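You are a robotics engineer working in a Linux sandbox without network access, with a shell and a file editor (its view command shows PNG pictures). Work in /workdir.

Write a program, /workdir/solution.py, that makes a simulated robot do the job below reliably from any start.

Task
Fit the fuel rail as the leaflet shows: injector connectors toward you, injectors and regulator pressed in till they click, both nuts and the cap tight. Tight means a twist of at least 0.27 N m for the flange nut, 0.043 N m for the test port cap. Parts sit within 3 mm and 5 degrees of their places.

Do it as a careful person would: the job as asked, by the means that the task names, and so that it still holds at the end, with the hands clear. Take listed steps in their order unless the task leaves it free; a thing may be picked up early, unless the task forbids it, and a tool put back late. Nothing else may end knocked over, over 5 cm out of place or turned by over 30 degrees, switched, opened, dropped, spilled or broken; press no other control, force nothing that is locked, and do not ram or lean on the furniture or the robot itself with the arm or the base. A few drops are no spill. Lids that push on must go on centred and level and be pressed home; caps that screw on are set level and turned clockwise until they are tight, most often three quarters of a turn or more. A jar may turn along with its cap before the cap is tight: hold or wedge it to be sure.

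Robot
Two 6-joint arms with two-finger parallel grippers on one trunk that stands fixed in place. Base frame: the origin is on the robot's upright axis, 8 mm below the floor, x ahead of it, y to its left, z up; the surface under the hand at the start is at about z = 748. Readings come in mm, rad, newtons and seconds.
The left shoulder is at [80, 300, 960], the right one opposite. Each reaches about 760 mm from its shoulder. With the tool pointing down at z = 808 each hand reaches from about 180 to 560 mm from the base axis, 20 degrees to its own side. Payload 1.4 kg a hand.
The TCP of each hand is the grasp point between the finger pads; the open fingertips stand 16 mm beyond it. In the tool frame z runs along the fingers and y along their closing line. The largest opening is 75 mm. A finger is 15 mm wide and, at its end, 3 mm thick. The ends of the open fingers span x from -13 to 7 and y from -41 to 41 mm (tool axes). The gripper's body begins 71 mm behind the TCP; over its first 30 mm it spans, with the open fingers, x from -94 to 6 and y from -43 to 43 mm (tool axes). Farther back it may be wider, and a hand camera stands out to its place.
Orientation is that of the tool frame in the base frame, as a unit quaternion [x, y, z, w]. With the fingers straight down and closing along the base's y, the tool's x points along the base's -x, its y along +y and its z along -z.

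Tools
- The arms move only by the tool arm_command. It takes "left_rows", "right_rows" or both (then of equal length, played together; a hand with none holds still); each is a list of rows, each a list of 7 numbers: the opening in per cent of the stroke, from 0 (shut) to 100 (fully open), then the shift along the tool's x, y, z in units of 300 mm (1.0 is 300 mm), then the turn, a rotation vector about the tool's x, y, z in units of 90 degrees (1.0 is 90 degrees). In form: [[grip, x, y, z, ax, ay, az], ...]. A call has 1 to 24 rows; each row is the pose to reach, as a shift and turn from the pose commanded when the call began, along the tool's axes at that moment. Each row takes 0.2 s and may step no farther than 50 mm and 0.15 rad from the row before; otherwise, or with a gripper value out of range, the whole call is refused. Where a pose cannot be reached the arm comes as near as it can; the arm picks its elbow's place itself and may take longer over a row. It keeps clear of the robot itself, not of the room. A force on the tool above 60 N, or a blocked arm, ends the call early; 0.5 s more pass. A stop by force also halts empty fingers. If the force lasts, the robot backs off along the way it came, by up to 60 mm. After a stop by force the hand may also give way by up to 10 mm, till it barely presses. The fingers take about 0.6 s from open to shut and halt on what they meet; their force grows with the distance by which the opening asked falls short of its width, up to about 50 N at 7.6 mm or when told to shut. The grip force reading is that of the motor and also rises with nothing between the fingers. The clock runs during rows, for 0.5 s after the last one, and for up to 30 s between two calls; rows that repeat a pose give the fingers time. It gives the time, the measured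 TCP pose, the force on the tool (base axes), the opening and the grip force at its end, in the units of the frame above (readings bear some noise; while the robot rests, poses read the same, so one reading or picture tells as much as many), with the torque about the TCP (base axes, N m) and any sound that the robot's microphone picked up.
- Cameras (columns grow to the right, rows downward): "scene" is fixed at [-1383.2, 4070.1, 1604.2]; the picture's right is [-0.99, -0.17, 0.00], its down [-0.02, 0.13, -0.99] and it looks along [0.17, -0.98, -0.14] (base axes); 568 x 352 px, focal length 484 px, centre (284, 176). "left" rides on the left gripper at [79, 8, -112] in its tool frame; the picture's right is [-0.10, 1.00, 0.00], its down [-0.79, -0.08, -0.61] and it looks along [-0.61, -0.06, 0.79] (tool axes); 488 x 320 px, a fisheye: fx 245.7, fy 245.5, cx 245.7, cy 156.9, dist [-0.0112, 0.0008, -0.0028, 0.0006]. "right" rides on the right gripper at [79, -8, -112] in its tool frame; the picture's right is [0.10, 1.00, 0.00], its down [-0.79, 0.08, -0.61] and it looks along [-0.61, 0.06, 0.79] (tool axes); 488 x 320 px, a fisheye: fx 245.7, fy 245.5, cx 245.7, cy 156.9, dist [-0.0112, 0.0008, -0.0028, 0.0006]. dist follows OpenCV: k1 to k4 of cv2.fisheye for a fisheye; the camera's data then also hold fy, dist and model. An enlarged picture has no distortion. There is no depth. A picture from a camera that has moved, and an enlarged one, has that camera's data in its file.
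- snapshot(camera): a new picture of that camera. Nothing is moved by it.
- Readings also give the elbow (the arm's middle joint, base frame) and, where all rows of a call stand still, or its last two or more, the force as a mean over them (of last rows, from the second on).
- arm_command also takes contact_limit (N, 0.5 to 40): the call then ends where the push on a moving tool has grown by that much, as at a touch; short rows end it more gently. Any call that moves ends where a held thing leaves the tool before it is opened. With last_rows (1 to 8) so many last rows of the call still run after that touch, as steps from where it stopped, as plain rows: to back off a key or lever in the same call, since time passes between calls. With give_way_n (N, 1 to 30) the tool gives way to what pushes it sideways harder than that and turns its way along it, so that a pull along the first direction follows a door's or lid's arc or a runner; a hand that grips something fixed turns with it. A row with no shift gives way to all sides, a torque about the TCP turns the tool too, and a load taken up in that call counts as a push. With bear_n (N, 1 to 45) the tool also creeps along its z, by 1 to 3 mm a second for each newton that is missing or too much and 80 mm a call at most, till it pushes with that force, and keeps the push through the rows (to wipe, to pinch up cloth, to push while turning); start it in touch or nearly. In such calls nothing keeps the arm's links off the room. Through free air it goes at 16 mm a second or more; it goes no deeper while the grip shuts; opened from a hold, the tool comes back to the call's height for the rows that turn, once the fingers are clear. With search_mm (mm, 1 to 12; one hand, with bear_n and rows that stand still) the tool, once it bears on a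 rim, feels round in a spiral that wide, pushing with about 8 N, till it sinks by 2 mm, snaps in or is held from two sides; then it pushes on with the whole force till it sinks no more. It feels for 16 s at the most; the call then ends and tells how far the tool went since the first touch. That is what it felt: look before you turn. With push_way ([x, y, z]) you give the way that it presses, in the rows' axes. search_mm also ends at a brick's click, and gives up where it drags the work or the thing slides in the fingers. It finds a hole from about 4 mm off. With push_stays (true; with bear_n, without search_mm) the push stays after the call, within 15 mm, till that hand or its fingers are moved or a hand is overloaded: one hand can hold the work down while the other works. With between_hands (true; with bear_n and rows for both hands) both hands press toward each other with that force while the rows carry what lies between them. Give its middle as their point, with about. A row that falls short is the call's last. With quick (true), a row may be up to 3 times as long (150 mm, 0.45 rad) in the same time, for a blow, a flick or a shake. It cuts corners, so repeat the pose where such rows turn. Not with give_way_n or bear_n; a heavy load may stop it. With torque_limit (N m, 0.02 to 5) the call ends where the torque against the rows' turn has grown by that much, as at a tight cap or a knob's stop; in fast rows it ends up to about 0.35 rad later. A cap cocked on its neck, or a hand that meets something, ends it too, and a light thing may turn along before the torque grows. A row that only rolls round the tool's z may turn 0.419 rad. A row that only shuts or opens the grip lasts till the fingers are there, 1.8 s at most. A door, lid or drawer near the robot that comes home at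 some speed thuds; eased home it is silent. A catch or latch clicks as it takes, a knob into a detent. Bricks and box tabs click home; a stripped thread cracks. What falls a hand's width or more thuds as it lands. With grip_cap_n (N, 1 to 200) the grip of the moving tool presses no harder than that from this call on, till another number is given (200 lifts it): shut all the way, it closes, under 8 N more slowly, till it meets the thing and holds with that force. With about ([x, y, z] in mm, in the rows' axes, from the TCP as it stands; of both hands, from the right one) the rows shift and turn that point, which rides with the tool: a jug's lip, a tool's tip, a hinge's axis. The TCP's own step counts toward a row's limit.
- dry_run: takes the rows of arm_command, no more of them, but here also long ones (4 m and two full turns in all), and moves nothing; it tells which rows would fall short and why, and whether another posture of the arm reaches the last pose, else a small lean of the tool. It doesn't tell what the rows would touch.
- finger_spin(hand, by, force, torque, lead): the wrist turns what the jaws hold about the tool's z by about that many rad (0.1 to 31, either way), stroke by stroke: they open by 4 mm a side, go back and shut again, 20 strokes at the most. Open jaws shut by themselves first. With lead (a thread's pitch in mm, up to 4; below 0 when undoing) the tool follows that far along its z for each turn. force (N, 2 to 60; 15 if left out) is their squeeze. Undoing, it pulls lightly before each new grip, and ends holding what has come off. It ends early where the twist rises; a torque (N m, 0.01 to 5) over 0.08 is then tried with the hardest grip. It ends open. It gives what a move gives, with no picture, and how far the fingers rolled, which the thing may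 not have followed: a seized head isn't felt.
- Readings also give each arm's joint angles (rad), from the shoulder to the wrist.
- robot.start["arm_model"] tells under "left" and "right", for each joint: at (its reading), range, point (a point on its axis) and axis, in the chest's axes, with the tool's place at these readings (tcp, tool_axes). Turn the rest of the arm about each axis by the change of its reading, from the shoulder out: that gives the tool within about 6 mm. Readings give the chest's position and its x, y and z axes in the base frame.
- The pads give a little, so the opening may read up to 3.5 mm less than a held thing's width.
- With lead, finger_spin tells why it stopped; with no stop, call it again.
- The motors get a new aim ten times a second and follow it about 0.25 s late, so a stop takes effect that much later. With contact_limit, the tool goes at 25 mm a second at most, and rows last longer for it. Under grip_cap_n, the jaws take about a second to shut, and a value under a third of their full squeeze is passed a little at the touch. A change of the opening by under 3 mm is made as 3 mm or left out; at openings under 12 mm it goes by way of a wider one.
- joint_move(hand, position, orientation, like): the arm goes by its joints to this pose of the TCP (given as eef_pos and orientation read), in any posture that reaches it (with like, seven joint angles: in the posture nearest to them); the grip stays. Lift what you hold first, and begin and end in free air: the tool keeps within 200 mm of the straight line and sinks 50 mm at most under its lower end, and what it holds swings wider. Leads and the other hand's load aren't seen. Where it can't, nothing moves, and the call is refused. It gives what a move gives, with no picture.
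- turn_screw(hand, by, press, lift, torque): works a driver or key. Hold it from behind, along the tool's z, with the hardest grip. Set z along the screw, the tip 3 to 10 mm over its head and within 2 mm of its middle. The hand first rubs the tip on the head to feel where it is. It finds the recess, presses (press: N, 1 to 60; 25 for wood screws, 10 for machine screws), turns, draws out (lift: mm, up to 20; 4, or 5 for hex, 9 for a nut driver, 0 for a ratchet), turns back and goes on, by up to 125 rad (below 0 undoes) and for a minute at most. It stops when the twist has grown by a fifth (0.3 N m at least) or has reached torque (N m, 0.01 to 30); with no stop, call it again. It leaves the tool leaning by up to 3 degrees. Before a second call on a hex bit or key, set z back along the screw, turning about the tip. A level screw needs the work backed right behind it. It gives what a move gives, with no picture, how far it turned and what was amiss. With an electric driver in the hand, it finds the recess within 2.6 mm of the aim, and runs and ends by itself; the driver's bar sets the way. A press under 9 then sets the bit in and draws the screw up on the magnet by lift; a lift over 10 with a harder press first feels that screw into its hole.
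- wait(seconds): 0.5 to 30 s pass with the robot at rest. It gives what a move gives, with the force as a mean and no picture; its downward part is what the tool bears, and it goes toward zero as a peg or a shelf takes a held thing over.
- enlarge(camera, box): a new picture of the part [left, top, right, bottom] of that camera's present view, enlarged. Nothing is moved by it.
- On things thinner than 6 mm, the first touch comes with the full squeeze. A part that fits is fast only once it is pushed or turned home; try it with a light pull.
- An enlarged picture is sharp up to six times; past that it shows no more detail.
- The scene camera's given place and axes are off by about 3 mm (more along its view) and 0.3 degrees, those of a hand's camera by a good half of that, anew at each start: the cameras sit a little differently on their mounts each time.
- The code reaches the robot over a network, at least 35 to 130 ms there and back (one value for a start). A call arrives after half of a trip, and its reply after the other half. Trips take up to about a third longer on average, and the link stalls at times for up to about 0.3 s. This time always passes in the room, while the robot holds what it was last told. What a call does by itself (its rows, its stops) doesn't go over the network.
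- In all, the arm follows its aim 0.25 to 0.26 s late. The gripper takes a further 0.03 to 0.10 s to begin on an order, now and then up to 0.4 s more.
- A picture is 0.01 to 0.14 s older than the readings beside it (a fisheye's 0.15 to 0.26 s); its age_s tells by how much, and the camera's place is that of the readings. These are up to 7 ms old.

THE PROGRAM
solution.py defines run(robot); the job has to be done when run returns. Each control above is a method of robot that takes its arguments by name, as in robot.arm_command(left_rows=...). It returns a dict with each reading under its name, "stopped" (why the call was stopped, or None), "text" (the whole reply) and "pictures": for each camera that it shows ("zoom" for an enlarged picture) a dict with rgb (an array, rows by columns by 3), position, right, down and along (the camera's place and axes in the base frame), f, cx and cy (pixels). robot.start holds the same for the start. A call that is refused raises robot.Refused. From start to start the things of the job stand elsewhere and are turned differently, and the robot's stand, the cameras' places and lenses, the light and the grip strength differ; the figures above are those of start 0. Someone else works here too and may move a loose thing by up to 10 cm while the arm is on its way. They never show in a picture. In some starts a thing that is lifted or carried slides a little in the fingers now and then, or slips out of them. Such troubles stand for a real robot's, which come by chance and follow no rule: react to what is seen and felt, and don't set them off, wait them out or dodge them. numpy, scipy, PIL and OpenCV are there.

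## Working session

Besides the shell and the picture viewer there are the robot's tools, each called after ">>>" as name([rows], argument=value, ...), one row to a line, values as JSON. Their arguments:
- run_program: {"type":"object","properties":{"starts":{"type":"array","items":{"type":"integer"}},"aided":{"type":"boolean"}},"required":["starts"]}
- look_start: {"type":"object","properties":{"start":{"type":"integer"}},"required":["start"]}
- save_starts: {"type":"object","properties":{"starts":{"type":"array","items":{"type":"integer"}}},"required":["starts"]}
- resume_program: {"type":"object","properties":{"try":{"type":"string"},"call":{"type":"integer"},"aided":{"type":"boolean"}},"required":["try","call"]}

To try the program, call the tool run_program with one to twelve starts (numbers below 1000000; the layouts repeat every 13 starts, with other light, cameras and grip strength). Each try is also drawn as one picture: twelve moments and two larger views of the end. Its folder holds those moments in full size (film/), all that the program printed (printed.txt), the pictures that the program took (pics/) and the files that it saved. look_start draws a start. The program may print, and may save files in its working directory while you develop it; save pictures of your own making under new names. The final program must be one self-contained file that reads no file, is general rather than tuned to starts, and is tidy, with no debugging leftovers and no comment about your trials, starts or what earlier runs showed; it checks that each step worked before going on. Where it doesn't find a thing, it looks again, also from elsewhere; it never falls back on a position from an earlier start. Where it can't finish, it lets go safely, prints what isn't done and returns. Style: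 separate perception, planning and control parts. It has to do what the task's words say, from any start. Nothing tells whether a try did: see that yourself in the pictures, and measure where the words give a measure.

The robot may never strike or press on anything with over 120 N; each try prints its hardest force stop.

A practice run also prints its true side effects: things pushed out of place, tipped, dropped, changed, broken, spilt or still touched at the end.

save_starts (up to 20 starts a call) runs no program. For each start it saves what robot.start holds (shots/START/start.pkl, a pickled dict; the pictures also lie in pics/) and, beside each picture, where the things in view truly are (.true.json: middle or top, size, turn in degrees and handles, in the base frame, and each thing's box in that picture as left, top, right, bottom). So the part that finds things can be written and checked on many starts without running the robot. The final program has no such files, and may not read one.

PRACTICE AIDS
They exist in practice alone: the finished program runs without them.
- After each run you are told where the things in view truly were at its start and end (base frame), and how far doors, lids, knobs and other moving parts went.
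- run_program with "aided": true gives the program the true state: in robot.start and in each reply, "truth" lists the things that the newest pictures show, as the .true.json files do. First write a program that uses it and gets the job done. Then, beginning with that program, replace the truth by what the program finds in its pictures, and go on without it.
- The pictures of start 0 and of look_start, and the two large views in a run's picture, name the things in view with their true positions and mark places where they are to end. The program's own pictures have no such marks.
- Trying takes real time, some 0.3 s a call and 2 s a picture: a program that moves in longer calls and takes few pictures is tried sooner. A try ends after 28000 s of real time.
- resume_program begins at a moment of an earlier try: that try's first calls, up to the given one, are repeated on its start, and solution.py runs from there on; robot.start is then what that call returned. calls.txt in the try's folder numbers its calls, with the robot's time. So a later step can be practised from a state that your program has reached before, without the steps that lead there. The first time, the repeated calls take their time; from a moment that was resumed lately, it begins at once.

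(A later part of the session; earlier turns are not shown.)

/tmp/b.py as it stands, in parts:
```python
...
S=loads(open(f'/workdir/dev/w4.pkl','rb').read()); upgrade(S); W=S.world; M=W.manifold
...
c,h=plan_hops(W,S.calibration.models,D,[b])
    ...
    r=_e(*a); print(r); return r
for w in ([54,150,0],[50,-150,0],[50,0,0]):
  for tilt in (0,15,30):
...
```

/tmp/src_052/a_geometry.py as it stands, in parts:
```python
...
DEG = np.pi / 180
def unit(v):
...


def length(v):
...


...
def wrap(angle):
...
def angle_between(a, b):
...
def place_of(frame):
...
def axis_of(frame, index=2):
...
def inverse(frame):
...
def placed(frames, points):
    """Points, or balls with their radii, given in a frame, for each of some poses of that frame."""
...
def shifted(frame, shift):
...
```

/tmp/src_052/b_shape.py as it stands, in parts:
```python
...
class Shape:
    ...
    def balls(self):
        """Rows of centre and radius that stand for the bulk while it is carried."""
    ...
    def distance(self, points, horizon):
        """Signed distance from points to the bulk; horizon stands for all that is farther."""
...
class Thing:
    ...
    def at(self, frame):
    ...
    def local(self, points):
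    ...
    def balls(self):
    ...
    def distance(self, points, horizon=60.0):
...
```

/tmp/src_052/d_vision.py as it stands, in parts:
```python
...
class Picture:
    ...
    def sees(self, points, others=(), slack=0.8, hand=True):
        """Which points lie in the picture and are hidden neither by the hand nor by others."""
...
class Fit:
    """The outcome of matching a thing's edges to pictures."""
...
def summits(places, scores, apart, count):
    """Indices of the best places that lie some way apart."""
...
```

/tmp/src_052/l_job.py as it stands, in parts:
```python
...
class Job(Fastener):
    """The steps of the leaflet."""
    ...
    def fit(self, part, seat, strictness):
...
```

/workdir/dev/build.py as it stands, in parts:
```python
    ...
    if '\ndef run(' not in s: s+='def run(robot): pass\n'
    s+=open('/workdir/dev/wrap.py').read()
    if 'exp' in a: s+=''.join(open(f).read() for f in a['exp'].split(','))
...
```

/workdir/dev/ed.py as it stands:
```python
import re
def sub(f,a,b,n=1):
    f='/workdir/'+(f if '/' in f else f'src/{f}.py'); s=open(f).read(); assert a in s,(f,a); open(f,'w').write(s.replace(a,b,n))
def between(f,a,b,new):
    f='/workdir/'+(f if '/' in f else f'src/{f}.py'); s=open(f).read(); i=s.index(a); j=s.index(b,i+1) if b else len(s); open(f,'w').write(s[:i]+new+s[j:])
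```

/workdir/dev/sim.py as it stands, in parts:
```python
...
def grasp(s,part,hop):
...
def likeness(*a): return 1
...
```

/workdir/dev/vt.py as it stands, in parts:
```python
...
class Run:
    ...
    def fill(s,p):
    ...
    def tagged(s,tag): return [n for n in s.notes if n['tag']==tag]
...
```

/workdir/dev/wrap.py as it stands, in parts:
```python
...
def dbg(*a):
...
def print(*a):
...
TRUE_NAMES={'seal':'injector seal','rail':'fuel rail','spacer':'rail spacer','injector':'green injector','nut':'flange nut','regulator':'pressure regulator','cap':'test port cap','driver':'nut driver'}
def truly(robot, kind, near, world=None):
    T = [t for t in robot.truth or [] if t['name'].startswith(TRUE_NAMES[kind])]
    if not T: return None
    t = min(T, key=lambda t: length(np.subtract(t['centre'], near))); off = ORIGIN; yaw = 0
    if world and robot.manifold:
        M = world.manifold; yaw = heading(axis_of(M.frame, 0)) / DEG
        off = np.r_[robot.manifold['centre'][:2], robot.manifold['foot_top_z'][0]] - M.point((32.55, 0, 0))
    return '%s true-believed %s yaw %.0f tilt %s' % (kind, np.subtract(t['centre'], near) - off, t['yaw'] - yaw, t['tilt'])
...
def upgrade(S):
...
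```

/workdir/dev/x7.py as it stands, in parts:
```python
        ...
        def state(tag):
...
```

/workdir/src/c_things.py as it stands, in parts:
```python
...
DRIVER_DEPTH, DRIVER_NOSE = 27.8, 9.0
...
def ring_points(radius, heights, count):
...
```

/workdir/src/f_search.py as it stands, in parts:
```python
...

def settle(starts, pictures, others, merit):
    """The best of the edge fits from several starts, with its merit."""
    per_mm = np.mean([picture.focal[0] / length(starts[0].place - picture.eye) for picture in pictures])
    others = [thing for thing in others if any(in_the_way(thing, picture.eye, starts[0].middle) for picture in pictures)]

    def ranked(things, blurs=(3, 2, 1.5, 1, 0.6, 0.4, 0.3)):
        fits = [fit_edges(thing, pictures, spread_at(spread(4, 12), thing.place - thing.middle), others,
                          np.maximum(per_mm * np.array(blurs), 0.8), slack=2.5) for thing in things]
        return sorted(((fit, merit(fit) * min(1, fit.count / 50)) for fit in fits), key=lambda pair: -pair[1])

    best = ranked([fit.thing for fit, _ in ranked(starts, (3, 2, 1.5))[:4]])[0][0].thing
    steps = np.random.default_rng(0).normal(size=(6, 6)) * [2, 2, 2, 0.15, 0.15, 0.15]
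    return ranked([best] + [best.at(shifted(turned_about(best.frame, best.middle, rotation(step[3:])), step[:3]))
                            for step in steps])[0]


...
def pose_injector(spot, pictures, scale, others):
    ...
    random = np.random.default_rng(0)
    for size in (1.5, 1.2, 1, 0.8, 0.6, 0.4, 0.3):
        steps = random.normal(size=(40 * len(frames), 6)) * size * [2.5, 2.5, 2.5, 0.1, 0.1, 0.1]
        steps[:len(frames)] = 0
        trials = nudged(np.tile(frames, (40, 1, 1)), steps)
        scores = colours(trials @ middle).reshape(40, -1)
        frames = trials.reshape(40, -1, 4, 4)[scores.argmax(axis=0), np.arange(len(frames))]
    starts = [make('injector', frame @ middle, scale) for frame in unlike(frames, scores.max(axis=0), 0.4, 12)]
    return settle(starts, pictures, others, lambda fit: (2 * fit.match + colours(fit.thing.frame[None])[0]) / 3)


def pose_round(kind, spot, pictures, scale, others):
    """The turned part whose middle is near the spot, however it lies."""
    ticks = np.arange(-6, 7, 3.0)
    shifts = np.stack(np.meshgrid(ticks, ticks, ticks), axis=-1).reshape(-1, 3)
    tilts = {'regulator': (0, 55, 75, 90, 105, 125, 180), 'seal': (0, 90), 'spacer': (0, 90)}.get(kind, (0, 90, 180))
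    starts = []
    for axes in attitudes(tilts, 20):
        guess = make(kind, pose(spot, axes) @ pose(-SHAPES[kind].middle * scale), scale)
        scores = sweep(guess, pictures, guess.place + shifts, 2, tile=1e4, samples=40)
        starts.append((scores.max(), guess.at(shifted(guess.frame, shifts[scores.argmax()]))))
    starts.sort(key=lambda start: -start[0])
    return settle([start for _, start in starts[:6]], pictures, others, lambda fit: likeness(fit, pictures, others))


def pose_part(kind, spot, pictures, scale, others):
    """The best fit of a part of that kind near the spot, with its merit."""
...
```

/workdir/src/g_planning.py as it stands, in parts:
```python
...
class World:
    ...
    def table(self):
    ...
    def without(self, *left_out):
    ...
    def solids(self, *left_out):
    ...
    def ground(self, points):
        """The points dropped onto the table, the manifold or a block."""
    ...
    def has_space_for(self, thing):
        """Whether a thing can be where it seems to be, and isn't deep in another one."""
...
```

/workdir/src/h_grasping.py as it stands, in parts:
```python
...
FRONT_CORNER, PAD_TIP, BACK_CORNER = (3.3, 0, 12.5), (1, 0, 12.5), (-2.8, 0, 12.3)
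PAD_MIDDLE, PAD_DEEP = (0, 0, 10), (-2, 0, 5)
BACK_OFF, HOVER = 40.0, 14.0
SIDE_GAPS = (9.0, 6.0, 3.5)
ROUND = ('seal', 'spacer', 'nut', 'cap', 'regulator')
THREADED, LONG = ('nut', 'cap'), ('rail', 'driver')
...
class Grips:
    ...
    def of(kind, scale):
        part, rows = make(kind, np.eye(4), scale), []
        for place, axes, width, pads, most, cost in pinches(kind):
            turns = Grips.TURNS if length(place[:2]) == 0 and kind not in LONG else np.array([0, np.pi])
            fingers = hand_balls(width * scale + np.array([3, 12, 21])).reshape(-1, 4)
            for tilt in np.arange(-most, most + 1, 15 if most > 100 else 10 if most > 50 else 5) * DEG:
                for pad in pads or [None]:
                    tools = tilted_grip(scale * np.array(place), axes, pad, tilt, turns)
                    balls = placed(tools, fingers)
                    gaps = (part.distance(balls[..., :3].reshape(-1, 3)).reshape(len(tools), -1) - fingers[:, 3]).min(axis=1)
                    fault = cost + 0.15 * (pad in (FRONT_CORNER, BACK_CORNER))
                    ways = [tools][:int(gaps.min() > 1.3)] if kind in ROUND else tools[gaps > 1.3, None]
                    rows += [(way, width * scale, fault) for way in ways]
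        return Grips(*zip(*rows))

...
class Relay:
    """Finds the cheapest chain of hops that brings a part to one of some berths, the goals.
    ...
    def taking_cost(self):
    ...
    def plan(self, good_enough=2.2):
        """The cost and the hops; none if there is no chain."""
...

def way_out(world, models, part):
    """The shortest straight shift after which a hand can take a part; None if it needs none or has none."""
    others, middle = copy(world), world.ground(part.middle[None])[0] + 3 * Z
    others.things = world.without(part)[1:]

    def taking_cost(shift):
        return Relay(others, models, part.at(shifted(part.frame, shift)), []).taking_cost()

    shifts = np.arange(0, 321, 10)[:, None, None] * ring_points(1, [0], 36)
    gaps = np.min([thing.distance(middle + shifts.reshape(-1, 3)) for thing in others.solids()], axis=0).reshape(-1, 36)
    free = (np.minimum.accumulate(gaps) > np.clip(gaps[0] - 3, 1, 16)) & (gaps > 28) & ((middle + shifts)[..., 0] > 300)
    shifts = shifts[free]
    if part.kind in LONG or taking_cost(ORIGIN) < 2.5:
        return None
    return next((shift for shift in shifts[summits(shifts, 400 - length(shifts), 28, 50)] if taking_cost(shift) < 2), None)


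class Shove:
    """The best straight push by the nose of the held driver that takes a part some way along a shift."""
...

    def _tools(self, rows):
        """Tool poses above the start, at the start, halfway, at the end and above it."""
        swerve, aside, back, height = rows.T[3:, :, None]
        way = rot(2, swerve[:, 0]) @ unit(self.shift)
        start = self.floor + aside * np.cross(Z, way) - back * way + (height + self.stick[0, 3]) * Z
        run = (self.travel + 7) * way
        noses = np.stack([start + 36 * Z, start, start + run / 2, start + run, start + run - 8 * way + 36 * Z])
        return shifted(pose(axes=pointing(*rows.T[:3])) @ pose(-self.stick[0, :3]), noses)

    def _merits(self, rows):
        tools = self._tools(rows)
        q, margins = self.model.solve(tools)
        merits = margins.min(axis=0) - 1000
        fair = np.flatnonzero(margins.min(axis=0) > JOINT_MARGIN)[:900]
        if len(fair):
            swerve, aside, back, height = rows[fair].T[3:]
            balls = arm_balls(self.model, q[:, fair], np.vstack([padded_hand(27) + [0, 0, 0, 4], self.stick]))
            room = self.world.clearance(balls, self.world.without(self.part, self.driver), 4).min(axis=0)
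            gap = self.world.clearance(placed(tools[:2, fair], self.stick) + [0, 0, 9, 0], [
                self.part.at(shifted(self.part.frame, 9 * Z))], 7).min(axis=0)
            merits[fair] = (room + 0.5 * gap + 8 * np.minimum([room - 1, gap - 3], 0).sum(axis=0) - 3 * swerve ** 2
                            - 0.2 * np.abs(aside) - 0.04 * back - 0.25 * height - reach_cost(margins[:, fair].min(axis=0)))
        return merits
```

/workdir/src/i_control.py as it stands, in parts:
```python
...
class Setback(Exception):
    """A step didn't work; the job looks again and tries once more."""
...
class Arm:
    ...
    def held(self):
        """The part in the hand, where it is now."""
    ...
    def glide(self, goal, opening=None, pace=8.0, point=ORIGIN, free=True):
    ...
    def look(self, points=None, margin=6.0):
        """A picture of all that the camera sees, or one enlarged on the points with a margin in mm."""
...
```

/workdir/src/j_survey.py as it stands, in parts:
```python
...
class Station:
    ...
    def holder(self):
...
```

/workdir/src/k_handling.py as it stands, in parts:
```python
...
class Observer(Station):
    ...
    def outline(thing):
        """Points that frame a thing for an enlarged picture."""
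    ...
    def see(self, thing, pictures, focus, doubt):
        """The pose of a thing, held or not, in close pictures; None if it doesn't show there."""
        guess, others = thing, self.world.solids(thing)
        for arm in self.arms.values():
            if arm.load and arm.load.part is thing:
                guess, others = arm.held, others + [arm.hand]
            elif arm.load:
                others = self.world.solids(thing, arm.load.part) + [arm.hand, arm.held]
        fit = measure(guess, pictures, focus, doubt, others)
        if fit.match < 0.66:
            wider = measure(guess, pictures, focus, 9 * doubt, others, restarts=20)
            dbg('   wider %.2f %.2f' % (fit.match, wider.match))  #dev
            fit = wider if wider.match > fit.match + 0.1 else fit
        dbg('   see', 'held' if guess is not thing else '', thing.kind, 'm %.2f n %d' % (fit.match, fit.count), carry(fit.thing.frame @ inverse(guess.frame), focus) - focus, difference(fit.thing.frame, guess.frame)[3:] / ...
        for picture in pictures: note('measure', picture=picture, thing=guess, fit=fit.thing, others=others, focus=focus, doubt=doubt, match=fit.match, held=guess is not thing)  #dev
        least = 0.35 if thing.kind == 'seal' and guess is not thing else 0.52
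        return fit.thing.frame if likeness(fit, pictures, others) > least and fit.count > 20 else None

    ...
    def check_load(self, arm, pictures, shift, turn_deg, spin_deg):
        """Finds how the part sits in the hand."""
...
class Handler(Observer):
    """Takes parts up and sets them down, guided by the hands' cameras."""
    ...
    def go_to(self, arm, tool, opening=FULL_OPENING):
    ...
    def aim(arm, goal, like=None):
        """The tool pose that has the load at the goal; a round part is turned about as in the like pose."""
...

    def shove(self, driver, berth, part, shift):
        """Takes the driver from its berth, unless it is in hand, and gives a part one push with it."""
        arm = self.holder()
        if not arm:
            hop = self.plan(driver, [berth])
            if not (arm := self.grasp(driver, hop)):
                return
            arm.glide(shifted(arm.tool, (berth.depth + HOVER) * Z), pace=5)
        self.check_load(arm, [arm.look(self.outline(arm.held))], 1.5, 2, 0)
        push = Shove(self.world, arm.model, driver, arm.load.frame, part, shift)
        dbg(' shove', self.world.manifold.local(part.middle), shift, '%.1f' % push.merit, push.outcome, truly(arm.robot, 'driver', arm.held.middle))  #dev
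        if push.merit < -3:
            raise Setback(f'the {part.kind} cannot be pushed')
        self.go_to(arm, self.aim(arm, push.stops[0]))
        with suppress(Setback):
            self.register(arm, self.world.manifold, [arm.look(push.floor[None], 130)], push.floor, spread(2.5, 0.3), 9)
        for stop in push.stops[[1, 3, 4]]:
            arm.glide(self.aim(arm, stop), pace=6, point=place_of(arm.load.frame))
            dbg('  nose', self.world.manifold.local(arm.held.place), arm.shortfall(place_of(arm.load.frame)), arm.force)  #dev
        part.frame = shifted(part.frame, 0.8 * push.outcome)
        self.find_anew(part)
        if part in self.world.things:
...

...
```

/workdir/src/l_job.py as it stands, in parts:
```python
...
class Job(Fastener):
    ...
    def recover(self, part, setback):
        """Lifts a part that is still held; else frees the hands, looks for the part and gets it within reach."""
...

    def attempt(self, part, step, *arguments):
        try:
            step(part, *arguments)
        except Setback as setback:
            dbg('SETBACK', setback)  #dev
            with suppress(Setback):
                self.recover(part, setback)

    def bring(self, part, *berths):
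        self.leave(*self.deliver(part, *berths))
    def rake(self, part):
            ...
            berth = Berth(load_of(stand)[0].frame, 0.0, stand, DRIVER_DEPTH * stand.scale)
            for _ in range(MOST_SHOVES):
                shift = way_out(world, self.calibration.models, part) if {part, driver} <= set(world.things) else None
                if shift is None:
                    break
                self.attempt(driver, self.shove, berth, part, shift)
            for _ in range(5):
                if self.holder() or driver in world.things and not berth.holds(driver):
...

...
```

```bash
cd /workdir && cat > /tmp/e.py <<'E'
exec(open('/workdir/dev/ed.py').read())
sub('h_grasping',"fault = cost + 0.15 * (pad in (FRONT_CORNER, BACK_CORNER))","fault = cost + 0.15 * (pad in (FRONT_CORNER, BACK_CORNER)) + (kind == 'driver') * abs(tilt - STICK_TILT)")
sub('h_grasping',"BACK_OFF, HOVER = 40.0, 14.0\n","BACK_OFF, HOVER = 40.0, 14.0\nSTICK_TILT = 25 * DEG    # of the hand to the driver, for reaching over the manifold\n")
E
python3 /tmp/e.py; cat >> /tmp/b.py <<'E'
print(angle_between(axis_of(h[0].take_grip),-Z)/DEG, inverse(h[0].take_grip)[:3,3])
evolve=_e
for w in ([54,150,0],[50,-150,0]): print([round(Shove(W,S.calibration.models['right'],D,inverse(h[0].take_grip),p,np.array(w,float)+[k*8,0,0]).merit,1) for k in range(-3,4)])
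E
sed -i 's/^for w in (\[54,150,0\],\[50,-150,0\],\[50,0,0\]):/for w in ():/; s/^print(M.local(s.floor).*//' /tmp/b.py; python3 /tmp/b.py | tail -3
```

```text
35.00000000000002 [ 65.76  -0.   103.92]
[np.float64(4.1), np.float64(4.0), np.float64(3.9), np.float64(3.8), np.float64(3.3), np.float64(3.1), np.float64(3.2)]
[np.float64(4.0), np.float64(3.8), np.float64(3.8), np.float64(3.7), np.float64(3.5), np.float64(3.4), np.float64(3.6)]
```

```bash
cd /workdir && (K=lay timeout 280 python3 dev/sim.py 0 8 & K=lay timeout 280 python3 dev/sim.py 4 5; wait) 2>&1 | cut -c1-700
```

```text
0 seal F:inj[184  75  10] -26.5 w16/14 sn !there is no way to bring the injector to its place sh[184  75]>[ 26 147]:4.4 sh[177 126]>[ 37 103]:4.1 sh[194 175]>[ 37 103]:-0.2
0 90s 38 calls
8 seal F:inj[143  -8  14] -3.3 w14/0 sn !there is no way to bring the injector to its place sh[143  -8]>[50  0]:3.1
8 75s 25 calls
4 seal F:inj[155 135  13] 2.1 w22/2 sn F:inj[140   4  15] -113.2 w17/31 sn !there is no way to bring the injector to its place sh[140   4]>[ 54 150]:3.8 sh[143  56]>[ 41 112]:3.1 sh[131 107]>[68 57]:-0.2 sh[136 159]>[25 30]:1.9
4 178s 60 calls
5 seal F:reg[  40 -254   19] 3.0 w34/0 sn F:inj[151  65  10] -119.5 w16/29 sn !there is no way to bring the injector to its place sh[151  65]>[  0 160]:3.5 sh[145 124]>[50 86]:-1.2 sh[141 184]>[25 30]:-1.6 sh[190 195]>[ 0 50]:-141.2 !the injector cannot be pushed sh[190 195]>[ 0 50]:-141.2 sh[190 195]>[ 0 50]:-141.2 sh[190 195]>[ 0 50]:-141.2 sh[190 195]>[ 0 50]:-141.2 sh[190 195]>[ 0 50]:-141.2 sh[190 195]>[ 0 50]:-141.2 sh[190 195]>[ 0 50]:-141.2 sh[190 195]>[ 0 50]:-141.2 F:inj[190 195  10] -0.1 w22/29 sn 6.69:Lw16@0,71(49/49>50/50)
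5 76s 70 calls
```

```bash
cd /workdir && cat > /tmp/e.py <<'E'
exec(open('/workdir/dev/ed.py').read())
between('h_grasping',"def way_out(","    def _tools(self, rows):",'''def ways_out(world, models, part):
    """Some short, straight shifts after which a hand can take a part that isn't one of the world's things."""
    middle, shifts = world.ground(part.middle[None])[0] + 3 * Z, np.arange(0, 401, 10)[:, None, None] * ring_points(1, [0], 72)
    gaps = np.min([thing.distance(middle + shifts.reshape(-1, 3)) for thing in world.solids()], axis=0).reshape(-1, 72)
    free = (np.minimum.accumulate(gaps) > np.clip(gaps[0] - 3, 1, 16)) & (gaps > 26)
    shifts = shifts[free & ((middle + shifts)[..., 0] > 300) & (length(shifts) > 15)]
    shifts = shifts[summits(shifts, 500 - length(shifts), 24, 90)]
    easy = np.array([Relay(world, models, part.at(shifted(part.frame, shift)), []).taking_cost() < 2 for shift in shifts])
    return shifts[summits(shifts, easy * (500 - length(shifts)), 70, 5)]


class Shove:
    """The best straight push by the nose of the held driver that takes a part some way along a shift."""

    def __init__(self, world, model, frame, part, shift):
        """frame is the driver's pose in the tool frame; the world holds neither the driver nor the part."""
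        self.world, self.model, self.part, self.shift = world, model, part, shift
        centre = np.average(part.balls()[:, :3], axis=0, weights=part.balls()[:, 3] ** 3)
        self.floor, self.travel = world.ground(centre[None])[0], np.clip(length(shift) + 12, 30, 65)
        heights = np.arange(DRIVER_NOSE / 2, 110, 8)
        radii = np.interp(heights, (12, 24, 55, 63), (DRIVER_NOSE, 11, 11, 21))
        self.stick = placed(frame, world.scale * (np.outer(heights, [0, 0, 1, 0]) + np.outer(radii, [0, 0, 0, 1])))
        row, self.merit = evolve(self._merits, (-1.7, 0, -2.1, -0.7, -12, 20, 3.5), (1.7, 1.4, 2.1, 0.7, 12, 65, 11), 9)
        self.stops = self._tools(row[None])[:, 0] @ frame
        self.outcome = self.travel * unit(place_of(self.stops[3] - self.stops[1]))

''')
sub('h_grasping',"self.world.without(self.part, self.driver), 4)","self.world.without(), 4)")
open('/workdir/src/h_grasping.py','a').write('''

def plan_shove(world, models, side, driver, frame, part):
    """The first push of the shortest way out that the driver, held at that frame, can follow to its end; or None."""
    world, options = copy(world), []
    world.things = world.without(part, driver)[1:]
    for shift in ways_out(world, models, part):
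        rest = min(length(shift), 35) * unit(shift)
        first, last = (Shove(world, models[side], frame, part.at(shifted(part.frame, shift - way)), way) for way in (shift, rest))
        dbg('  way', shift, '%.1f %.1f' % (first.merit, last.merit))  #dev
        if first.merit > -3:
            options.append((min(first.merit, 0) + np.clip(last.merit - 2.5, -8, 0) - length(shift) / 80, first))
        if first.merit > 0 and last.merit > 2.5:
            break
    return max(options, key=lambda option: option[0])[1] if options else None
''')
between('k_handling',"    def shove(self","        self.go_to(arm, self.aim(arm, push.stops[0]))",'''    def shove(self, driver, berth, part):
        """Takes the driver from its berth, unless it is in hand, and gives a part one push with it."""
        arm = self.holder()
        if not arm:
            if not (arm := self.grasp(driver, self.plan(driver, [berth]))):
                return
            arm.glide(shifted(arm.tool, (berth.depth + HOVER) * Z), pace=5)
        self.check_load(arm, [arm.look(self.outline(arm.held))], 1.5, 2, 0)
        push = plan_shove(self.world, self.calibration.models, arm.side, driver, arm.load.frame, part)
        if not push:
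            raise Setback(f'the {part.kind} cannot be pushed')
        dbg(' shove', self.world.manifold.local(part.middle), push.shift, '%.1f' % push.merit, push.outcome, truly(arm.robot, 'driver', arm.held.middle))  #dev
''')
sub('l_job','''            for _ in range(MOST_SHOVES):
                shift = way_out(world, self.calibration.models, part) if {part, driver} <= set(world.things) else None
                if shift is None:
                    break
                self.attempt(driver, self.shove, berth, part, shift)
''','''            outcomes = Counter()
            while (outcomes[True] < MOST_SHOVES and outcomes[False] < 4 and {part, driver} <= set(world.things)
                   and Relay(world, self.calibration.models, part, []).taking_cost() > 2.5):
                outcomes[self.attempt(driver, self.shove, berth, part)] += 1
''')
sub('l_job','''    def attempt(self, part, step, *arguments):
        try:
            step(part, *arguments)
''','''    def attempt(self, part, step, *arguments):
        """Tells whether a step with a part ran without a setback."""
        try:
            step(part, *arguments)
            return True
''')
sub('l_job','''                self.recover(part, setback)
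''','''                self.recover(part, setback)
            return False
''')
sub('dev/wrap.py',"t['name'].startswith(TRUE_NAMES[kind])","t['name'] == TRUE_NAMES[kind]")
E
python3 /tmp/e.py; (K=lay timeout 480 python3 dev/sim.py 0 8 & K=lay timeout 480 python3 dev/sim.py 4 5; wait) 2>&1 | cut -c1-700
```

```text
0 seal F:inj[184  75  10] -26.5 w16/14 sn !there is no way to bring the injector to its place sh[184  75]>[ 26 147]:4.4 sh[174 126]>[17 98]:4.2 sh[176 178]>[25 43]:1.8
0 190s 38 calls
8 seal F:inj[143  -8  14] -3.3 w14/0 sn !there is no way to bring the injector to its place sh[143  -8]>[50  0]:2.8
8 87s 25 calls
4 seal F:inj[155 135  13] 2.1 w22/2 sn F:inj[140   4  15] -113.2 w17/31 sn !there is no way to bring the injector to its place sh[140   4]>[  26 -147]:4.1 sh[143 -47]>[  20 -118]:4.2 sh[148 -99]>[ 10 -59]:4.6
4 249s 51 calls
5 seal F:reg[  40 -254   19] 3.0 w34/0 sn F:inj[151  65  10] -119.5 w16/29 sn !there is no way to bring the injector to its place sh[151  65]>[  36 -206]:2.9 sh[164   6]>[  13 -159]:3.8 sh[180 -50]>[  -9 -109]:3.6 sh[ 185 -110]>[-13 -78]:4.8
5 82s 55 calls
```

```bash
cd /workdir
echo "KINDS = []" > dev/x7.py; python3 dev/build.py exp=dev/x6.py,dev/x7.py
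```

```text
3574 lines
```

>>> run_program(starts=[52,56,57,60], aided=true)

```text
start 52: the program ran to its end; ended at 337 s after 142 calls; force stops 0; side effects: none; picture: runs/053_start52/film.png
truly, at the start (base frame, mm): injector seal middle [384.0, 270.0, 783.0], turned -88.0 degrees; injector seal middle [448.0, 273.0, 783.0], turned -88.0 degrees; injector seal middle [512.0, 275.0, 783.0], turned -88.0 degrees; injector seal middle [576.0, 277.0, 783.0], turned -88.0 degrees; fuel rail middle [411.0, -49.0, 773.0], turned -85.0 degrees; rail spacer middle [414.0, -302.0, 783.0], turned -87.0 degrees; rail spacer middle [478.0, -300.0, 783.0], turned -87.0 degrees; green injector middle [505.0, 384.0, 759.0], turned 48.0 degrees; green injector middle [664.0, 381.0, 759.0], turned 116.0 degrees; green injector middle [683.0, 211.0, 759.0], turned -64.0 degrees; flange nut middle [417.0, -371.0, 774.0], turned -87.0 degrees; flange nut middle [481.0, -368.0, 774.0], turned -87.0 degrees; pressure regulator middle [384.0, -466.0, 768.0], turned 94.0 degrees; test port cap middle [550.0, -365.0, 778.0], turned -87.0 degrees; injector block middle [482.0, 236.0, 763.0], turned -88.0 degrees; rail parts block middle [511.0, -332.0, 763.0], turned -87.0 degrees
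truly, at the end (base frame, mm): fuel rail middle [411.0, -49.0, 773.0], turned -85.0 degrees; rail spacer middle [414.0, -302.0, 783.0], turned -87.0 degrees; rail spacer middle [478.0, -300.0, 783.0], turned -87.0 degrees; green injector middle [664.0, 381.0, 759.0], turned 116.0 degrees; green injector middle [683.0, 211.0, 759.0], turned -64.0 degrees; flange nut middle [417.0, -371.0, 774.0], turned -87.0 degrees; flange nut middle [481.0, -368.0, 774.0], turned -87.0 degrees; pressure regulator middle [384.0, -466.0, 768.0], turned 94.0 degrees; test port cap middle [550.0, -365.0, 778.0], turned -87.0 degrees; injector block middle [482.0, 236.0, 763.0], turned -88.0 degrees; nut driver middle [555.0, -497.0, 826.0], turned -66.0 degrees; rail parts block middle [511.0, -332.0, 763.0], turned -87.0 degrees; nut driver stand middle [555.0, -497.0, 767.0], turned -66.0 degrees; leaflet middle [846.0, -89.0, 892.0], turned -94.0 degrees; copper paste tub middle [944.0, 464.0, 793.0], turned -80.0 degrees
CRASH TypeError: settle() missing 1 required positional argument: 'merit'

start 56: the program ran to its end; ended at 345 s after 137 calls; force stops 0; side effects: none; picture: runs/053_start56/film.png
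truly, at the start (base frame, mm): injector seal middle [388.0, 308.0, 780.0], turned -90.0 degrees; injector seal middle [452.0, 308.0, 780.0], turned -90.0 degrees; injector seal middle [516.0, 309.0, 780.0], turned -90.0 degrees; injector seal middle [581.0, 309.0, 780.0], turned -90.0 degrees; fuel rail middle [409.0, -25.0, 770.0], turned -91.0 degrees; rail spacer middle [393.0, -276.0, 780.0], turned -90.0 degrees; rail spacer middle [457.0, -275.0, 780.0], turned -90.0 degrees; green injector middle [316.0, 207.0, 756.0], turned 159.0 degrees; green injector middle [490.0, 403.0, 756.0], turned -37.0 degrees; flange nut middle [394.0, -344.0, 771.0], turned -90.0 degrees; flange nut middle [458.0, -343.0, 771.0], turned -90.0 degrees; pressure regulator middle [580.0, -206.0, 774.0], turned -41.0 degrees; test port cap middle [527.0, -343.0, 775.0], turned -90.0 degrees; rail parts block middle [489.0, -309.0, 760.0], turned -90.0 degrees; nut driver middle [462.0, -475.0, 823.0], turned -104.0 degrees; nut driver stand middle [462.0, -475.0, 764.0], turned -104.0 degrees
truly, at the end (base frame, mm): injector seal middle [388.0, 308.0, 780.0], turned -90.0 degrees; fuel rail middle [409.0, -25.0, 770.0], turned -91.0 degrees; rail spacer middle [393.0, -276.0, 780.0], turned -90.0 degrees; rail spacer middle [457.0, -275.0, 780.0], turned -90.0 degrees; green injector middle [669.0, 118.0, 759.0], turned 9.0 degrees; green injector middle [490.0, 403.0, 756.0], turned -37.0 degrees; green injector middle [658.0, -18.0, 762.0], turned 2.0 degrees; flange nut middle [394.0, -344.0, 771.0], turned -90.0 degrees; flange nut middle [458.0, -343.0, 771.0], turned -90.0 degrees; pressure regulator middle [580.0, -206.0, 774.0], turned -41.0 degrees; test port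 cap middle [527.0, -343.0, 775.0], turned -90.0 degrees; injector block middle [485.0, 271.0, 760.0], turned -90.0 degrees; nut driver middle [462.0, -475.0, 823.0], turned -104.0 degrees; leaflet middle [867.0, -6.0, 887.0], turned -88.0 degrees; nut driver stand middle [462.0, -475.0, 764.0], turned -104.0 degrees; rail parts block middle [489.0, -309.0, 760.0], turned -90.0 degrees
CRASH TypeError: settle() missing 1 required positional argument: 'merit'

start 57: the program ran to its end; ended at 275 s after 119 calls; force stops 0; side effects: none; picture: runs/053_start57/film.png
truly, at the start (base frame, mm): injector seal middle [417.0, 251.0, 761.0], turned -79.0 degrees; injector seal middle [472.0, 262.0, 761.0], turned -79.0 degrees; injector seal middle [527.0, 272.0, 761.0], turned -79.0 degrees; injector seal middle [582.0, 283.0, 761.0], turned -79.0 degrees; fuel rail middle [459.0, -45.0, 753.0], turned 91.0 degrees; rail spacer middle [502.0, -302.0, 762.0], turned -92.0 degrees; rail spacer middle [558.0, -304.0, 762.0], turned -92.0 degrees; green injector middle [376.0, -56.0, 741.0], turned -59.0 degrees; green injector middle [700.0, 284.0, 741.0], turned 1.0 degrees; green injector middle [447.0, 343.0, 741.0], turned -50.0 degrees; flange nut middle [499.0, -361.0, 754.0], turned -92.0 degrees; flange nut middle [555.0, -364.0, 754.0], turned -92.0 degrees; pressure regulator middle [616.0, -255.0, 748.0], turned -155.0 degrees; test port cap middle [616.0, -366.0, 758.0], turned -92.0 degrees; nut driver middle [513.0, -484.0, 800.0], turned -79.0 degrees; nut driver stand middle [513.0, -484.0, 747.0], turned -79.0 degrees
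truly, at the end (base frame, mm): injector seal middle [417.0, 251.0, 761.0], turned -79.0 degrees; injector seal middle [472.0, 262.0, 761.0], turned -79.0 degrees; injector seal middle [527.0, 272.0, 761.0], turned -79.0 degrees; injector seal middle [582.0, 283.0, 761.0], turned -79.0 degrees; fuel rail middle [459.0, -45.0, 753.0], turned 91.0 degrees; rail spacer middle [502.0, -302.0, 762.0], turned -92.0 degrees; rail spacer middle [558.0, -304.0, 762.0], turned -92.0 degrees; green injector middle [376.0, -56.0, 741.0], turned -59.0 degrees; green injector middle [700.0, 284.0, 741.0], turned 1.0 degrees; green injector middle [447.0, 343.0, 741.0], turned -50.0 degrees; green injector middle [696.0, 21.0, 741.0], turned 164.0 degrees; flange nut middle [499.0, -361.0, 754.0], turned -92.0 degrees; flange nut middle [555.0, -364.0, 754.0], turned -92.0 degrees; pressure regulator middle [616.0, -255.0, 748.0], turned -155.0 degrees; injector block middle [505.0, 235.0, 744.0], turned -79.0 degrees; leaflet middle [898.0, 50.0, 871.0], turned -92.0 degrees
CRASH TypeError: settle() missing 1 required positional argument: 'merit'

start 60: the program ran to its end; ended at 326 s after 132 calls; force stops 0; side effects: none; picture: runs/053_start60/film.png
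truly, at the start (base frame, mm): injector seal middle [392.0, 172.0, 771.0], turned -92.0 degrees; injector seal middle [449.0, 171.0, 771.0], turned -92.0 degrees; injector seal middle [506.0, 169.0, 771.0], turned -92.0 degrees; injector seal middle [563.0, 168.0, 771.0], turned -92.0 degrees; fuel rail middle [374.0, -123.0, 762.0], turned -100.0 degrees; rail spacer middle [349.0, -365.0, 771.0], turned -93.0 degrees; rail spacer middle [406.0, -368.0, 771.0], turned -93.0 degrees; green injector middle [606.0, 42.0, 753.0], turned 50.0 degrees; green injector middle [431.0, 257.0, 750.0], turned 166.0 degrees; green injector middle [637.0, 228.0, 750.0], turned 114.0 degrees; flange nut middle [346.0, -426.0, 763.0], turned -93.0 degrees; flange nut middle [403.0, -428.0, 763.0], turned -93.0 degrees; pressure regulator middle [467.0, -374.0, 774.0], turned -93.0 degrees; test port cap middle [465.0, -431.0, 767.0], turned -93.0 degrees; rail parts block middle [433.0, -399.0, 754.0], turned -93.0 degrees; injector block middle [476.0, 137.0, 753.0], turned -92.0 degrees
truly, at the end (base frame, mm): injector seal middle [392.0, 172.0, 771.0], turned -92.0 degrees; injector seal middle [449.0, 171.0, 771.0], turned -92.0 degrees; injector seal middle [506.0, 169.0, 771.0], turned -92.0 degrees; injector seal middle [563.0, 168.0, 771.0], turned -92.0 degrees; fuel rail middle [374.0, -123.0, 762.0], turned -100.0 degrees; rail spacer middle [349.0, -365.0, 771.0], turned -93.0 degrees; rail spacer middle [406.0, -368.0, 771.0], turned -93.0 degrees; green injector middle [606.0, 42.0, 753.0], turned 50.0 degrees; green injector middle [431.0, 257.0, 750.0], turned 166.0 degrees; green injector middle [637.0, 228.0, 750.0], turned 114.0 degrees; flange nut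 middle [346.0, -426.0, 763.0], turned -93.0 degrees; flange nut middle [403.0, -428.0, 763.0], turned -93.0 degrees; pressure regulator middle [467.0, -374.0, 774.0], turned -93.0 degrees; test port cap middle [465.0, -431.0, 767.0], turned -93.0 degrees; injector block middle [476.0, 137.0, 753.0], turned -92.0 degrees; rail parts block middle [433.0, -399.0, 754.0], turned -93.0 degrees
CRASH TypeError: settle() missing 1 required positional argument: 'merit'
```

```bash
cd /workdir && cat > /tmp/e.py <<'E'
exec(open('/workdir/dev/ed.py').read())
sub('f_search',"def settle(starts, pictures, others, merit):","def settle(starts, pictures, others, merit=likeness):")
sub('f_search',"(fit, merit(fit) * min(1","(fit, merit(fit, pictures, others) * min(1")
sub('f_search',", pictures, others, lambda fit: likeness(fit, pictures, others))",", pictures, others)")
sub('f_search',"lambda fit: (2 * fit.match","lambda fit, *_: (2 * fit.match")
E
python3 /tmp/e.py; python3 -m pyflakes --version; python3 -m pylint --version; rm -rf runs/053*/pics; df -h /workdir | tail -1
cat > /tmp/a.py <<'E'
exec(open('/workdir/dev/vt.py').read())
for d in ('052_start47/','052_start41/','052_start46/','048_start43/','052_start42/'):
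    R=Run(d); S=R.state(min(int(re.findall(r'state_(\d+)',f)[0]) for f in glob.glob(R.dir+'/state_*'))); upgrade(S); W=S.world; W.things=[t for t in W.things if t.kind not in('injector','regulator')]; o=[]
    for n in R.tagged('inspect'):
        if len(n['pictures'])<2: continue
        t=n['thing']; P=[R.fill(p) for p in n['pictures']]
        o.append('%s %.2f/%.2f/%.2f/%d'%(t.kind[:3],n['merit'],np.mean([p.sees(t.balls()[:,:3],n['others']) for p in P]),likeness(Fit(t,None,1.,100),P,n['others']),W.has_space_for(t)))
    print(d,*o)
print(pose_part(n['kind'],n['spot'],P,W.scale,n['others'])[1]); n=R.tagged('inspect')[0]; print(pose_part(n['kind'],n['spot'],[R.fill(p) for p in n['pictures']],W.scale,n['others'])[1])
E
python3 /tmp/a.py;  python3 dev/build.py exp=dev/x6.py,dev/x7.py
```

```text
/dev/vda        252G  4.7G   77G   6% /
052_start47/ inj 0.78/1.00/1.00/1 inj 0.82/1.00/1.00/1 inj 0.79/1.00/1.00/1 inj 0.77/1.00/1.00/1 reg 0.82/0.99/1.00/1 sea 0.20/1.00/0.04/1 sea 0.77/0.00/1.00/0 sea 0.60/1.00/0.87/1 sea 0.59/1.00/0.68/1 sea 0.55/0.33/0.50/1
052_start41/ inj 0.78/1.00/1.00/1 inj 0.82/1.00/1.00/1 inj 0.84/1.00/1.00/1 inj 0.74/0.97/1.00/1 reg 0.78/1.00/1.00/1 nut 0.84/0.86/1.00/1
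052_start46/ inj 0.79/0.95/1.00/1 inj 0.75/1.00/1.00/1 inj 0.73/1.00/1.00/1 inj 0.80/1.00/1.00/1 reg 0.78/1.00/1.00/1 inj 0.00/0.40/1.00/0 inj 0.00/0.20/1.00/1 inj 0.73/1.00/1.00/1
048_start43/ inj 0.74/1.00/1.00/1 inj 0.81/1.00/1.00/1 inj 0.77/1.00/1.00/1 inj 0.77/1.00/1.00/1 reg 0.80/0.99/1.00/1
052_start42/ inj 0.82/1.00/1.00/1 inj 0.83/1.00/1.00/1 inj 0.86/1.00/1.00/1 inj 0.83/1.00/1.00/1 reg 0.73/0.99/1.00/1 inj 0.24/1.00/1.00/1 inj 0.84/1.00/1.00/1
0.8412220263174882
0.8784195381457947
3574 lines
python3.13: No module named pyflakes
python3.13: No module named pylint
```

>>> run_program(starts=[52,56,57,60], aided=true)

```text
start 52: the program ran to its end; ended at 1209 s after 428 calls; force stops 0; side effects: none; picture: runs/054_start52/film.png
truly, at the start (base frame, mm): injector seal middle [384.0, 270.0, 783.0], turned -88.0 degrees; injector seal middle [448.0, 273.0, 783.0], turned -88.0 degrees; injector seal middle [512.0, 275.0, 783.0], turned -88.0 degrees; injector seal middle [576.0, 277.0, 783.0], turned -88.0 degrees; fuel rail middle [411.0, -49.0, 773.0], turned -85.0 degrees; rail spacer middle [414.0, -302.0, 783.0], turned -87.0 degrees; rail spacer middle [478.0, -300.0, 783.0], turned -87.0 degrees; green injector middle [505.0, 384.0, 759.0], turned 48.0 degrees; green injector middle [664.0, 381.0, 759.0], turned 116.0 degrees; green injector middle [683.0, 211.0, 759.0], turned -64.0 degrees; flange nut middle [417.0, -371.0, 774.0], turned -87.0 degrees; flange nut middle [481.0, -368.0, 774.0], turned -87.0 degrees; pressure regulator middle [384.0, -466.0, 768.0], turned 94.0 degrees; test port cap middle [550.0, -365.0, 778.0], turned -87.0 degrees; injector block middle [482.0, 236.0, 763.0], turned -88.0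 degrees; rail parts block middle [511.0, -332.0, 763.0], turned -87.0 degrees
truly, at the end (base frame, mm): fuel rail middle [411.0, -49.0, 773.0], turned -85.0 degrees; rail spacer middle [414.0, -302.0, 783.0], turned -87.0 degrees; rail spacer middle [478.0, -300.0, 783.0], turned -87.0 degrees; green injector middle [699.0, -211.0, 759.0], turned 175.0 degrees; green injector middle [664.0, 381.0, 759.0], turned 116.0 degrees; green injector middle [683.0, 211.0, 759.0], turned -64.0 degrees; flange nut middle [417.0, -371.0, 774.0], turned -87.0 degrees; flange nut middle [481.0, -368.0, 774.0], turned -87.0 degrees; pressure regulator middle [384.0, -466.0, 768.0], turned 94.0 degrees; test port cap middle [550.0, -365.0, 778.0], turned -87.0 degrees; nut driver middle [556.0, -497.0, 826.0], turned -63.0 degrees; rail parts block middle [511.0, -332.0, 763.0], turned -87.0 degrees; nut driver stand middle [556.0, -497.0, 767.0], turned -66.0 degrees; injector block middle [482.0, 236.0, 763.0], turned -88.0 degrees
UNDONE ['4 seal', '4 injector', '2 spacer', '1 rail', '2 nut', '1 cap', '1 regulator']

start 56: the program ran to its end; ended at 1114 s after 392 calls; force stops 0; side effects: none; picture: runs/054_start56/film.png
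truly, at the start (base frame, mm): injector seal middle [388.0, 308.0, 780.0], turned -90.0 degrees; injector seal middle [452.0, 308.0, 780.0], turned -90.0 degrees; injector seal middle [516.0, 309.0, 780.0], turned -90.0 degrees; injector seal middle [581.0, 309.0, 780.0], turned -90.0 degrees; fuel rail middle [409.0, -25.0, 770.0], turned -91.0 degrees; rail spacer middle [393.0, -276.0, 780.0], turned -90.0 degrees; rail spacer middle [457.0, -275.0, 780.0], turned -90.0 degrees; green injector middle [316.0, 207.0, 756.0], turned 159.0 degrees; green injector middle [490.0, 403.0, 756.0], turned -37.0 degrees; flange nut middle [394.0, -344.0, 771.0], turned -90.0 degrees; flange nut middle [458.0, -343.0, 771.0], turned -90.0 degrees; pressure regulator middle [580.0, -206.0, 774.0], turned -41.0 degrees; test port cap middle [527.0, -343.0, 775.0], turned -90.0 degrees; rail parts block middle [489.0, -309.0, 760.0], turned -90.0 degrees; nut driver middle [462.0, -475.0, 823.0], turned -104.0 degrees; nut driver stand middle [462.0, -475.0, 764.0], turned -104.0 degrees
truly, at the end (base frame, mm): fuel rail middle [409.0, -25.0, 770.0], turned -91.0 degrees; rail spacer middle [393.0, -276.0, 780.0], turned -90.0 degrees; rail spacer middle [457.0, -275.0, 780.0], turned -90.0 degrees; green injector middle [412.0, 230.0, 785.0], turned -120.0 degrees; green injector middle [490.0, 403.0, 756.0], turned -37.0 degrees; flange nut middle [394.0, -344.0, 771.0], turned -90.0 degrees; flange nut middle [458.0, -343.0, 771.0], turned -90.0 degrees; pressure regulator middle [580.0, -206.0, 774.0], turned -41.0 degrees; test port cap middle [527.0, -343.0, 775.0], turned -90.0 degrees; nut driver middle [462.0, -475.0, 823.0], turned -104.0 degrees; nut driver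 stand middle [462.0, -475.0, 764.0], turned -104.0 degrees; rail parts block middle [489.0, -309.0, 760.0], turned -90.0 degrees; injector block middle [485.0, 271.0, 760.0], turned -90.0 degrees
UNDONE ['4 seal', '4 injector', '2 spacer', '1 rail', '2 nut', '1 cap', '1 regulator']

start 57: the program ran to its end; ended at 1316 s after 474 calls; force stops 0; side effects: none; picture: runs/054_start57/film.png
truly, at the start (base frame, mm): injector seal middle [417.0, 251.0, 761.0], turned -79.0 degrees; injector seal middle [472.0, 262.0, 761.0], turned -79.0 degrees; injector seal middle [527.0, 272.0, 761.0], turned -79.0 degrees; injector seal middle [582.0, 283.0, 761.0], turned -79.0 degrees; fuel rail middle [459.0, -45.0, 753.0], turned 91.0 degrees; rail spacer middle [502.0, -302.0, 762.0], turned -92.0 degrees; rail spacer middle [558.0, -304.0, 762.0], turned -92.0 degrees; green injector middle [376.0, -56.0, 741.0], turned -59.0 degrees; green injector middle [700.0, 284.0, 741.0], turned 1.0 degrees; green injector middle [447.0, 343.0, 741.0], turned -50.0 degrees; flange nut middle [499.0, -361.0, 754.0], turned -92.0 degrees; flange nut middle [555.0, -364.0, 754.0], turned -92.0 degrees; pressure regulator middle [616.0, -255.0, 748.0], turned -155.0 degrees; test port cap middle [616.0, -366.0, 758.0], turned -92.0 degrees; nut driver middle [513.0, -484.0, 800.0], turned -79.0 degrees; nut driver stand middle [513.0, -484.0, 747.0], turned -79.0 degrees
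truly, at the end (base frame, mm): injector seal middle [417.0, 251.0, 761.0], turned -79.0 degrees; injector seal middle [472.0, 262.0, 761.0], turned -79.0 degrees; injector seal middle [527.0, 272.0, 761.0], turned -79.0 degrees; injector seal middle [582.0, 283.0, 761.0], turned -79.0 degrees; fuel rail middle [459.0, -45.0, 753.0], turned 91.0 degrees; rail spacer middle [502.0, -302.0, 762.0], turned -92.0 degrees; rail spacer middle [558.0, -304.0, 762.0], turned -92.0 degrees; green injector middle [376.0, -56.0, 741.0], turned -59.0 degrees; green injector middle [700.0, 284.0, 741.0], turned 1.0 degrees; green injector middle [447.0, 343.0, 741.0], turned -50.0 degrees; green injector middle [693.0, -216.0, 741.0], turned 101.0 degrees; flange nut middle [499.0, -361.0, 754.0], turned -92.0 degrees; flange nut middle [555.0, -364.0, 754.0], turned -92.0 degrees; pressure regulator middle [384.0, 22.0, 748.0], turned 16.0 degrees; test port cap middle [616.0, -366.0, 758.0], turned -92.0 degrees; nut driver middle [515.0, -485.0, 800.0], turned -80.0 degrees
UNDONE ['4 seal', '4 injector', '2 spacer', '1 rail', '2 nut', '1 cap', '1 regulator']

start 60: the program ran to its end; ended at 560 s after 207 calls; force stops 0; side effects: none; picture: runs/054_start60/film.png
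truly, at the start (base frame, mm): injector seal middle [392.0, 172.0, 771.0], turned -92.0 degrees; injector seal middle [449.0, 171.0, 771.0], turned -92.0 degrees; injector seal middle [506.0, 169.0, 771.0], turned -92.0 degrees; injector seal middle [563.0, 168.0, 771.0], turned -92.0 degrees; fuel rail middle [374.0, -123.0, 762.0], turned -100.0 degrees; rail spacer middle [349.0, -365.0, 771.0], turned -93.0 degrees; rail spacer middle [406.0, -368.0, 771.0], turned -93.0 degrees; green injector middle [606.0, 42.0, 753.0], turned 50.0 degrees; green injector middle [431.0, 257.0, 750.0], turned 166.0 degrees; green injector middle [637.0, 228.0, 750.0], turned 114.0 degrees; flange nut middle [346.0, -426.0, 763.0], turned -93.0 degrees; flange nut middle [403.0, -428.0, 763.0], turned -93.0 degrees; pressure regulator middle [467.0, -374.0, 774.0], turned -93.0 degrees; test port cap middle [465.0, -431.0, 767.0], turned -93.0 degrees; rail parts block middle [433.0, -399.0, 754.0], turned -93.0 degrees; injector block middle [476.0, 137.0, 753.0], turned -92.0 degrees
truly, at the end (base frame, mm): injector seal middle [392.0, 172.0, 771.0], turned -92.0 degrees; injector seal middle [449.0, 171.0, 771.0], turned -92.0 degrees; injector seal middle [506.0, 169.0, 771.0], turned -92.0 degrees; injector seal middle [563.0, 168.0, 771.0], turned -92.0 degrees; fuel rail middle [374.0, -123.0, 762.0], turned -100.0 degrees; rail spacer middle [349.0, -365.0, 771.0], turned -93.0 degrees; rail spacer middle [406.0, -368.0, 771.0], turned -93.0 degrees; green injector middle [606.0, 42.0, 753.0], turned 50.0 degrees; green injector middle [431.0, 257.0, 750.0], turned 166.0 degrees; green injector middle [639.0, -211.0, 753.0], turned 23.0 degrees; green injector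 middle [637.0, 228.0, 750.0], turned 114.0 degrees; flange nut middle [346.0, -426.0, 763.0], turned -93.0 degrees; flange nut middle [403.0, -428.0, 763.0], turned -93.0 degrees; pressure regulator middle [467.0, -374.0, 774.0], turned -93.0 degrees; test port cap middle [465.0, -431.0, 767.0], turned -93.0 degrees; rail parts block middle [433.0, -399.0, 754.0], turned -93.0 degrees
UNDONE ['4 seal', '4 injector', '2 spacer', '1 rail', '2 nut', '1 cap', '1 regulator']
```

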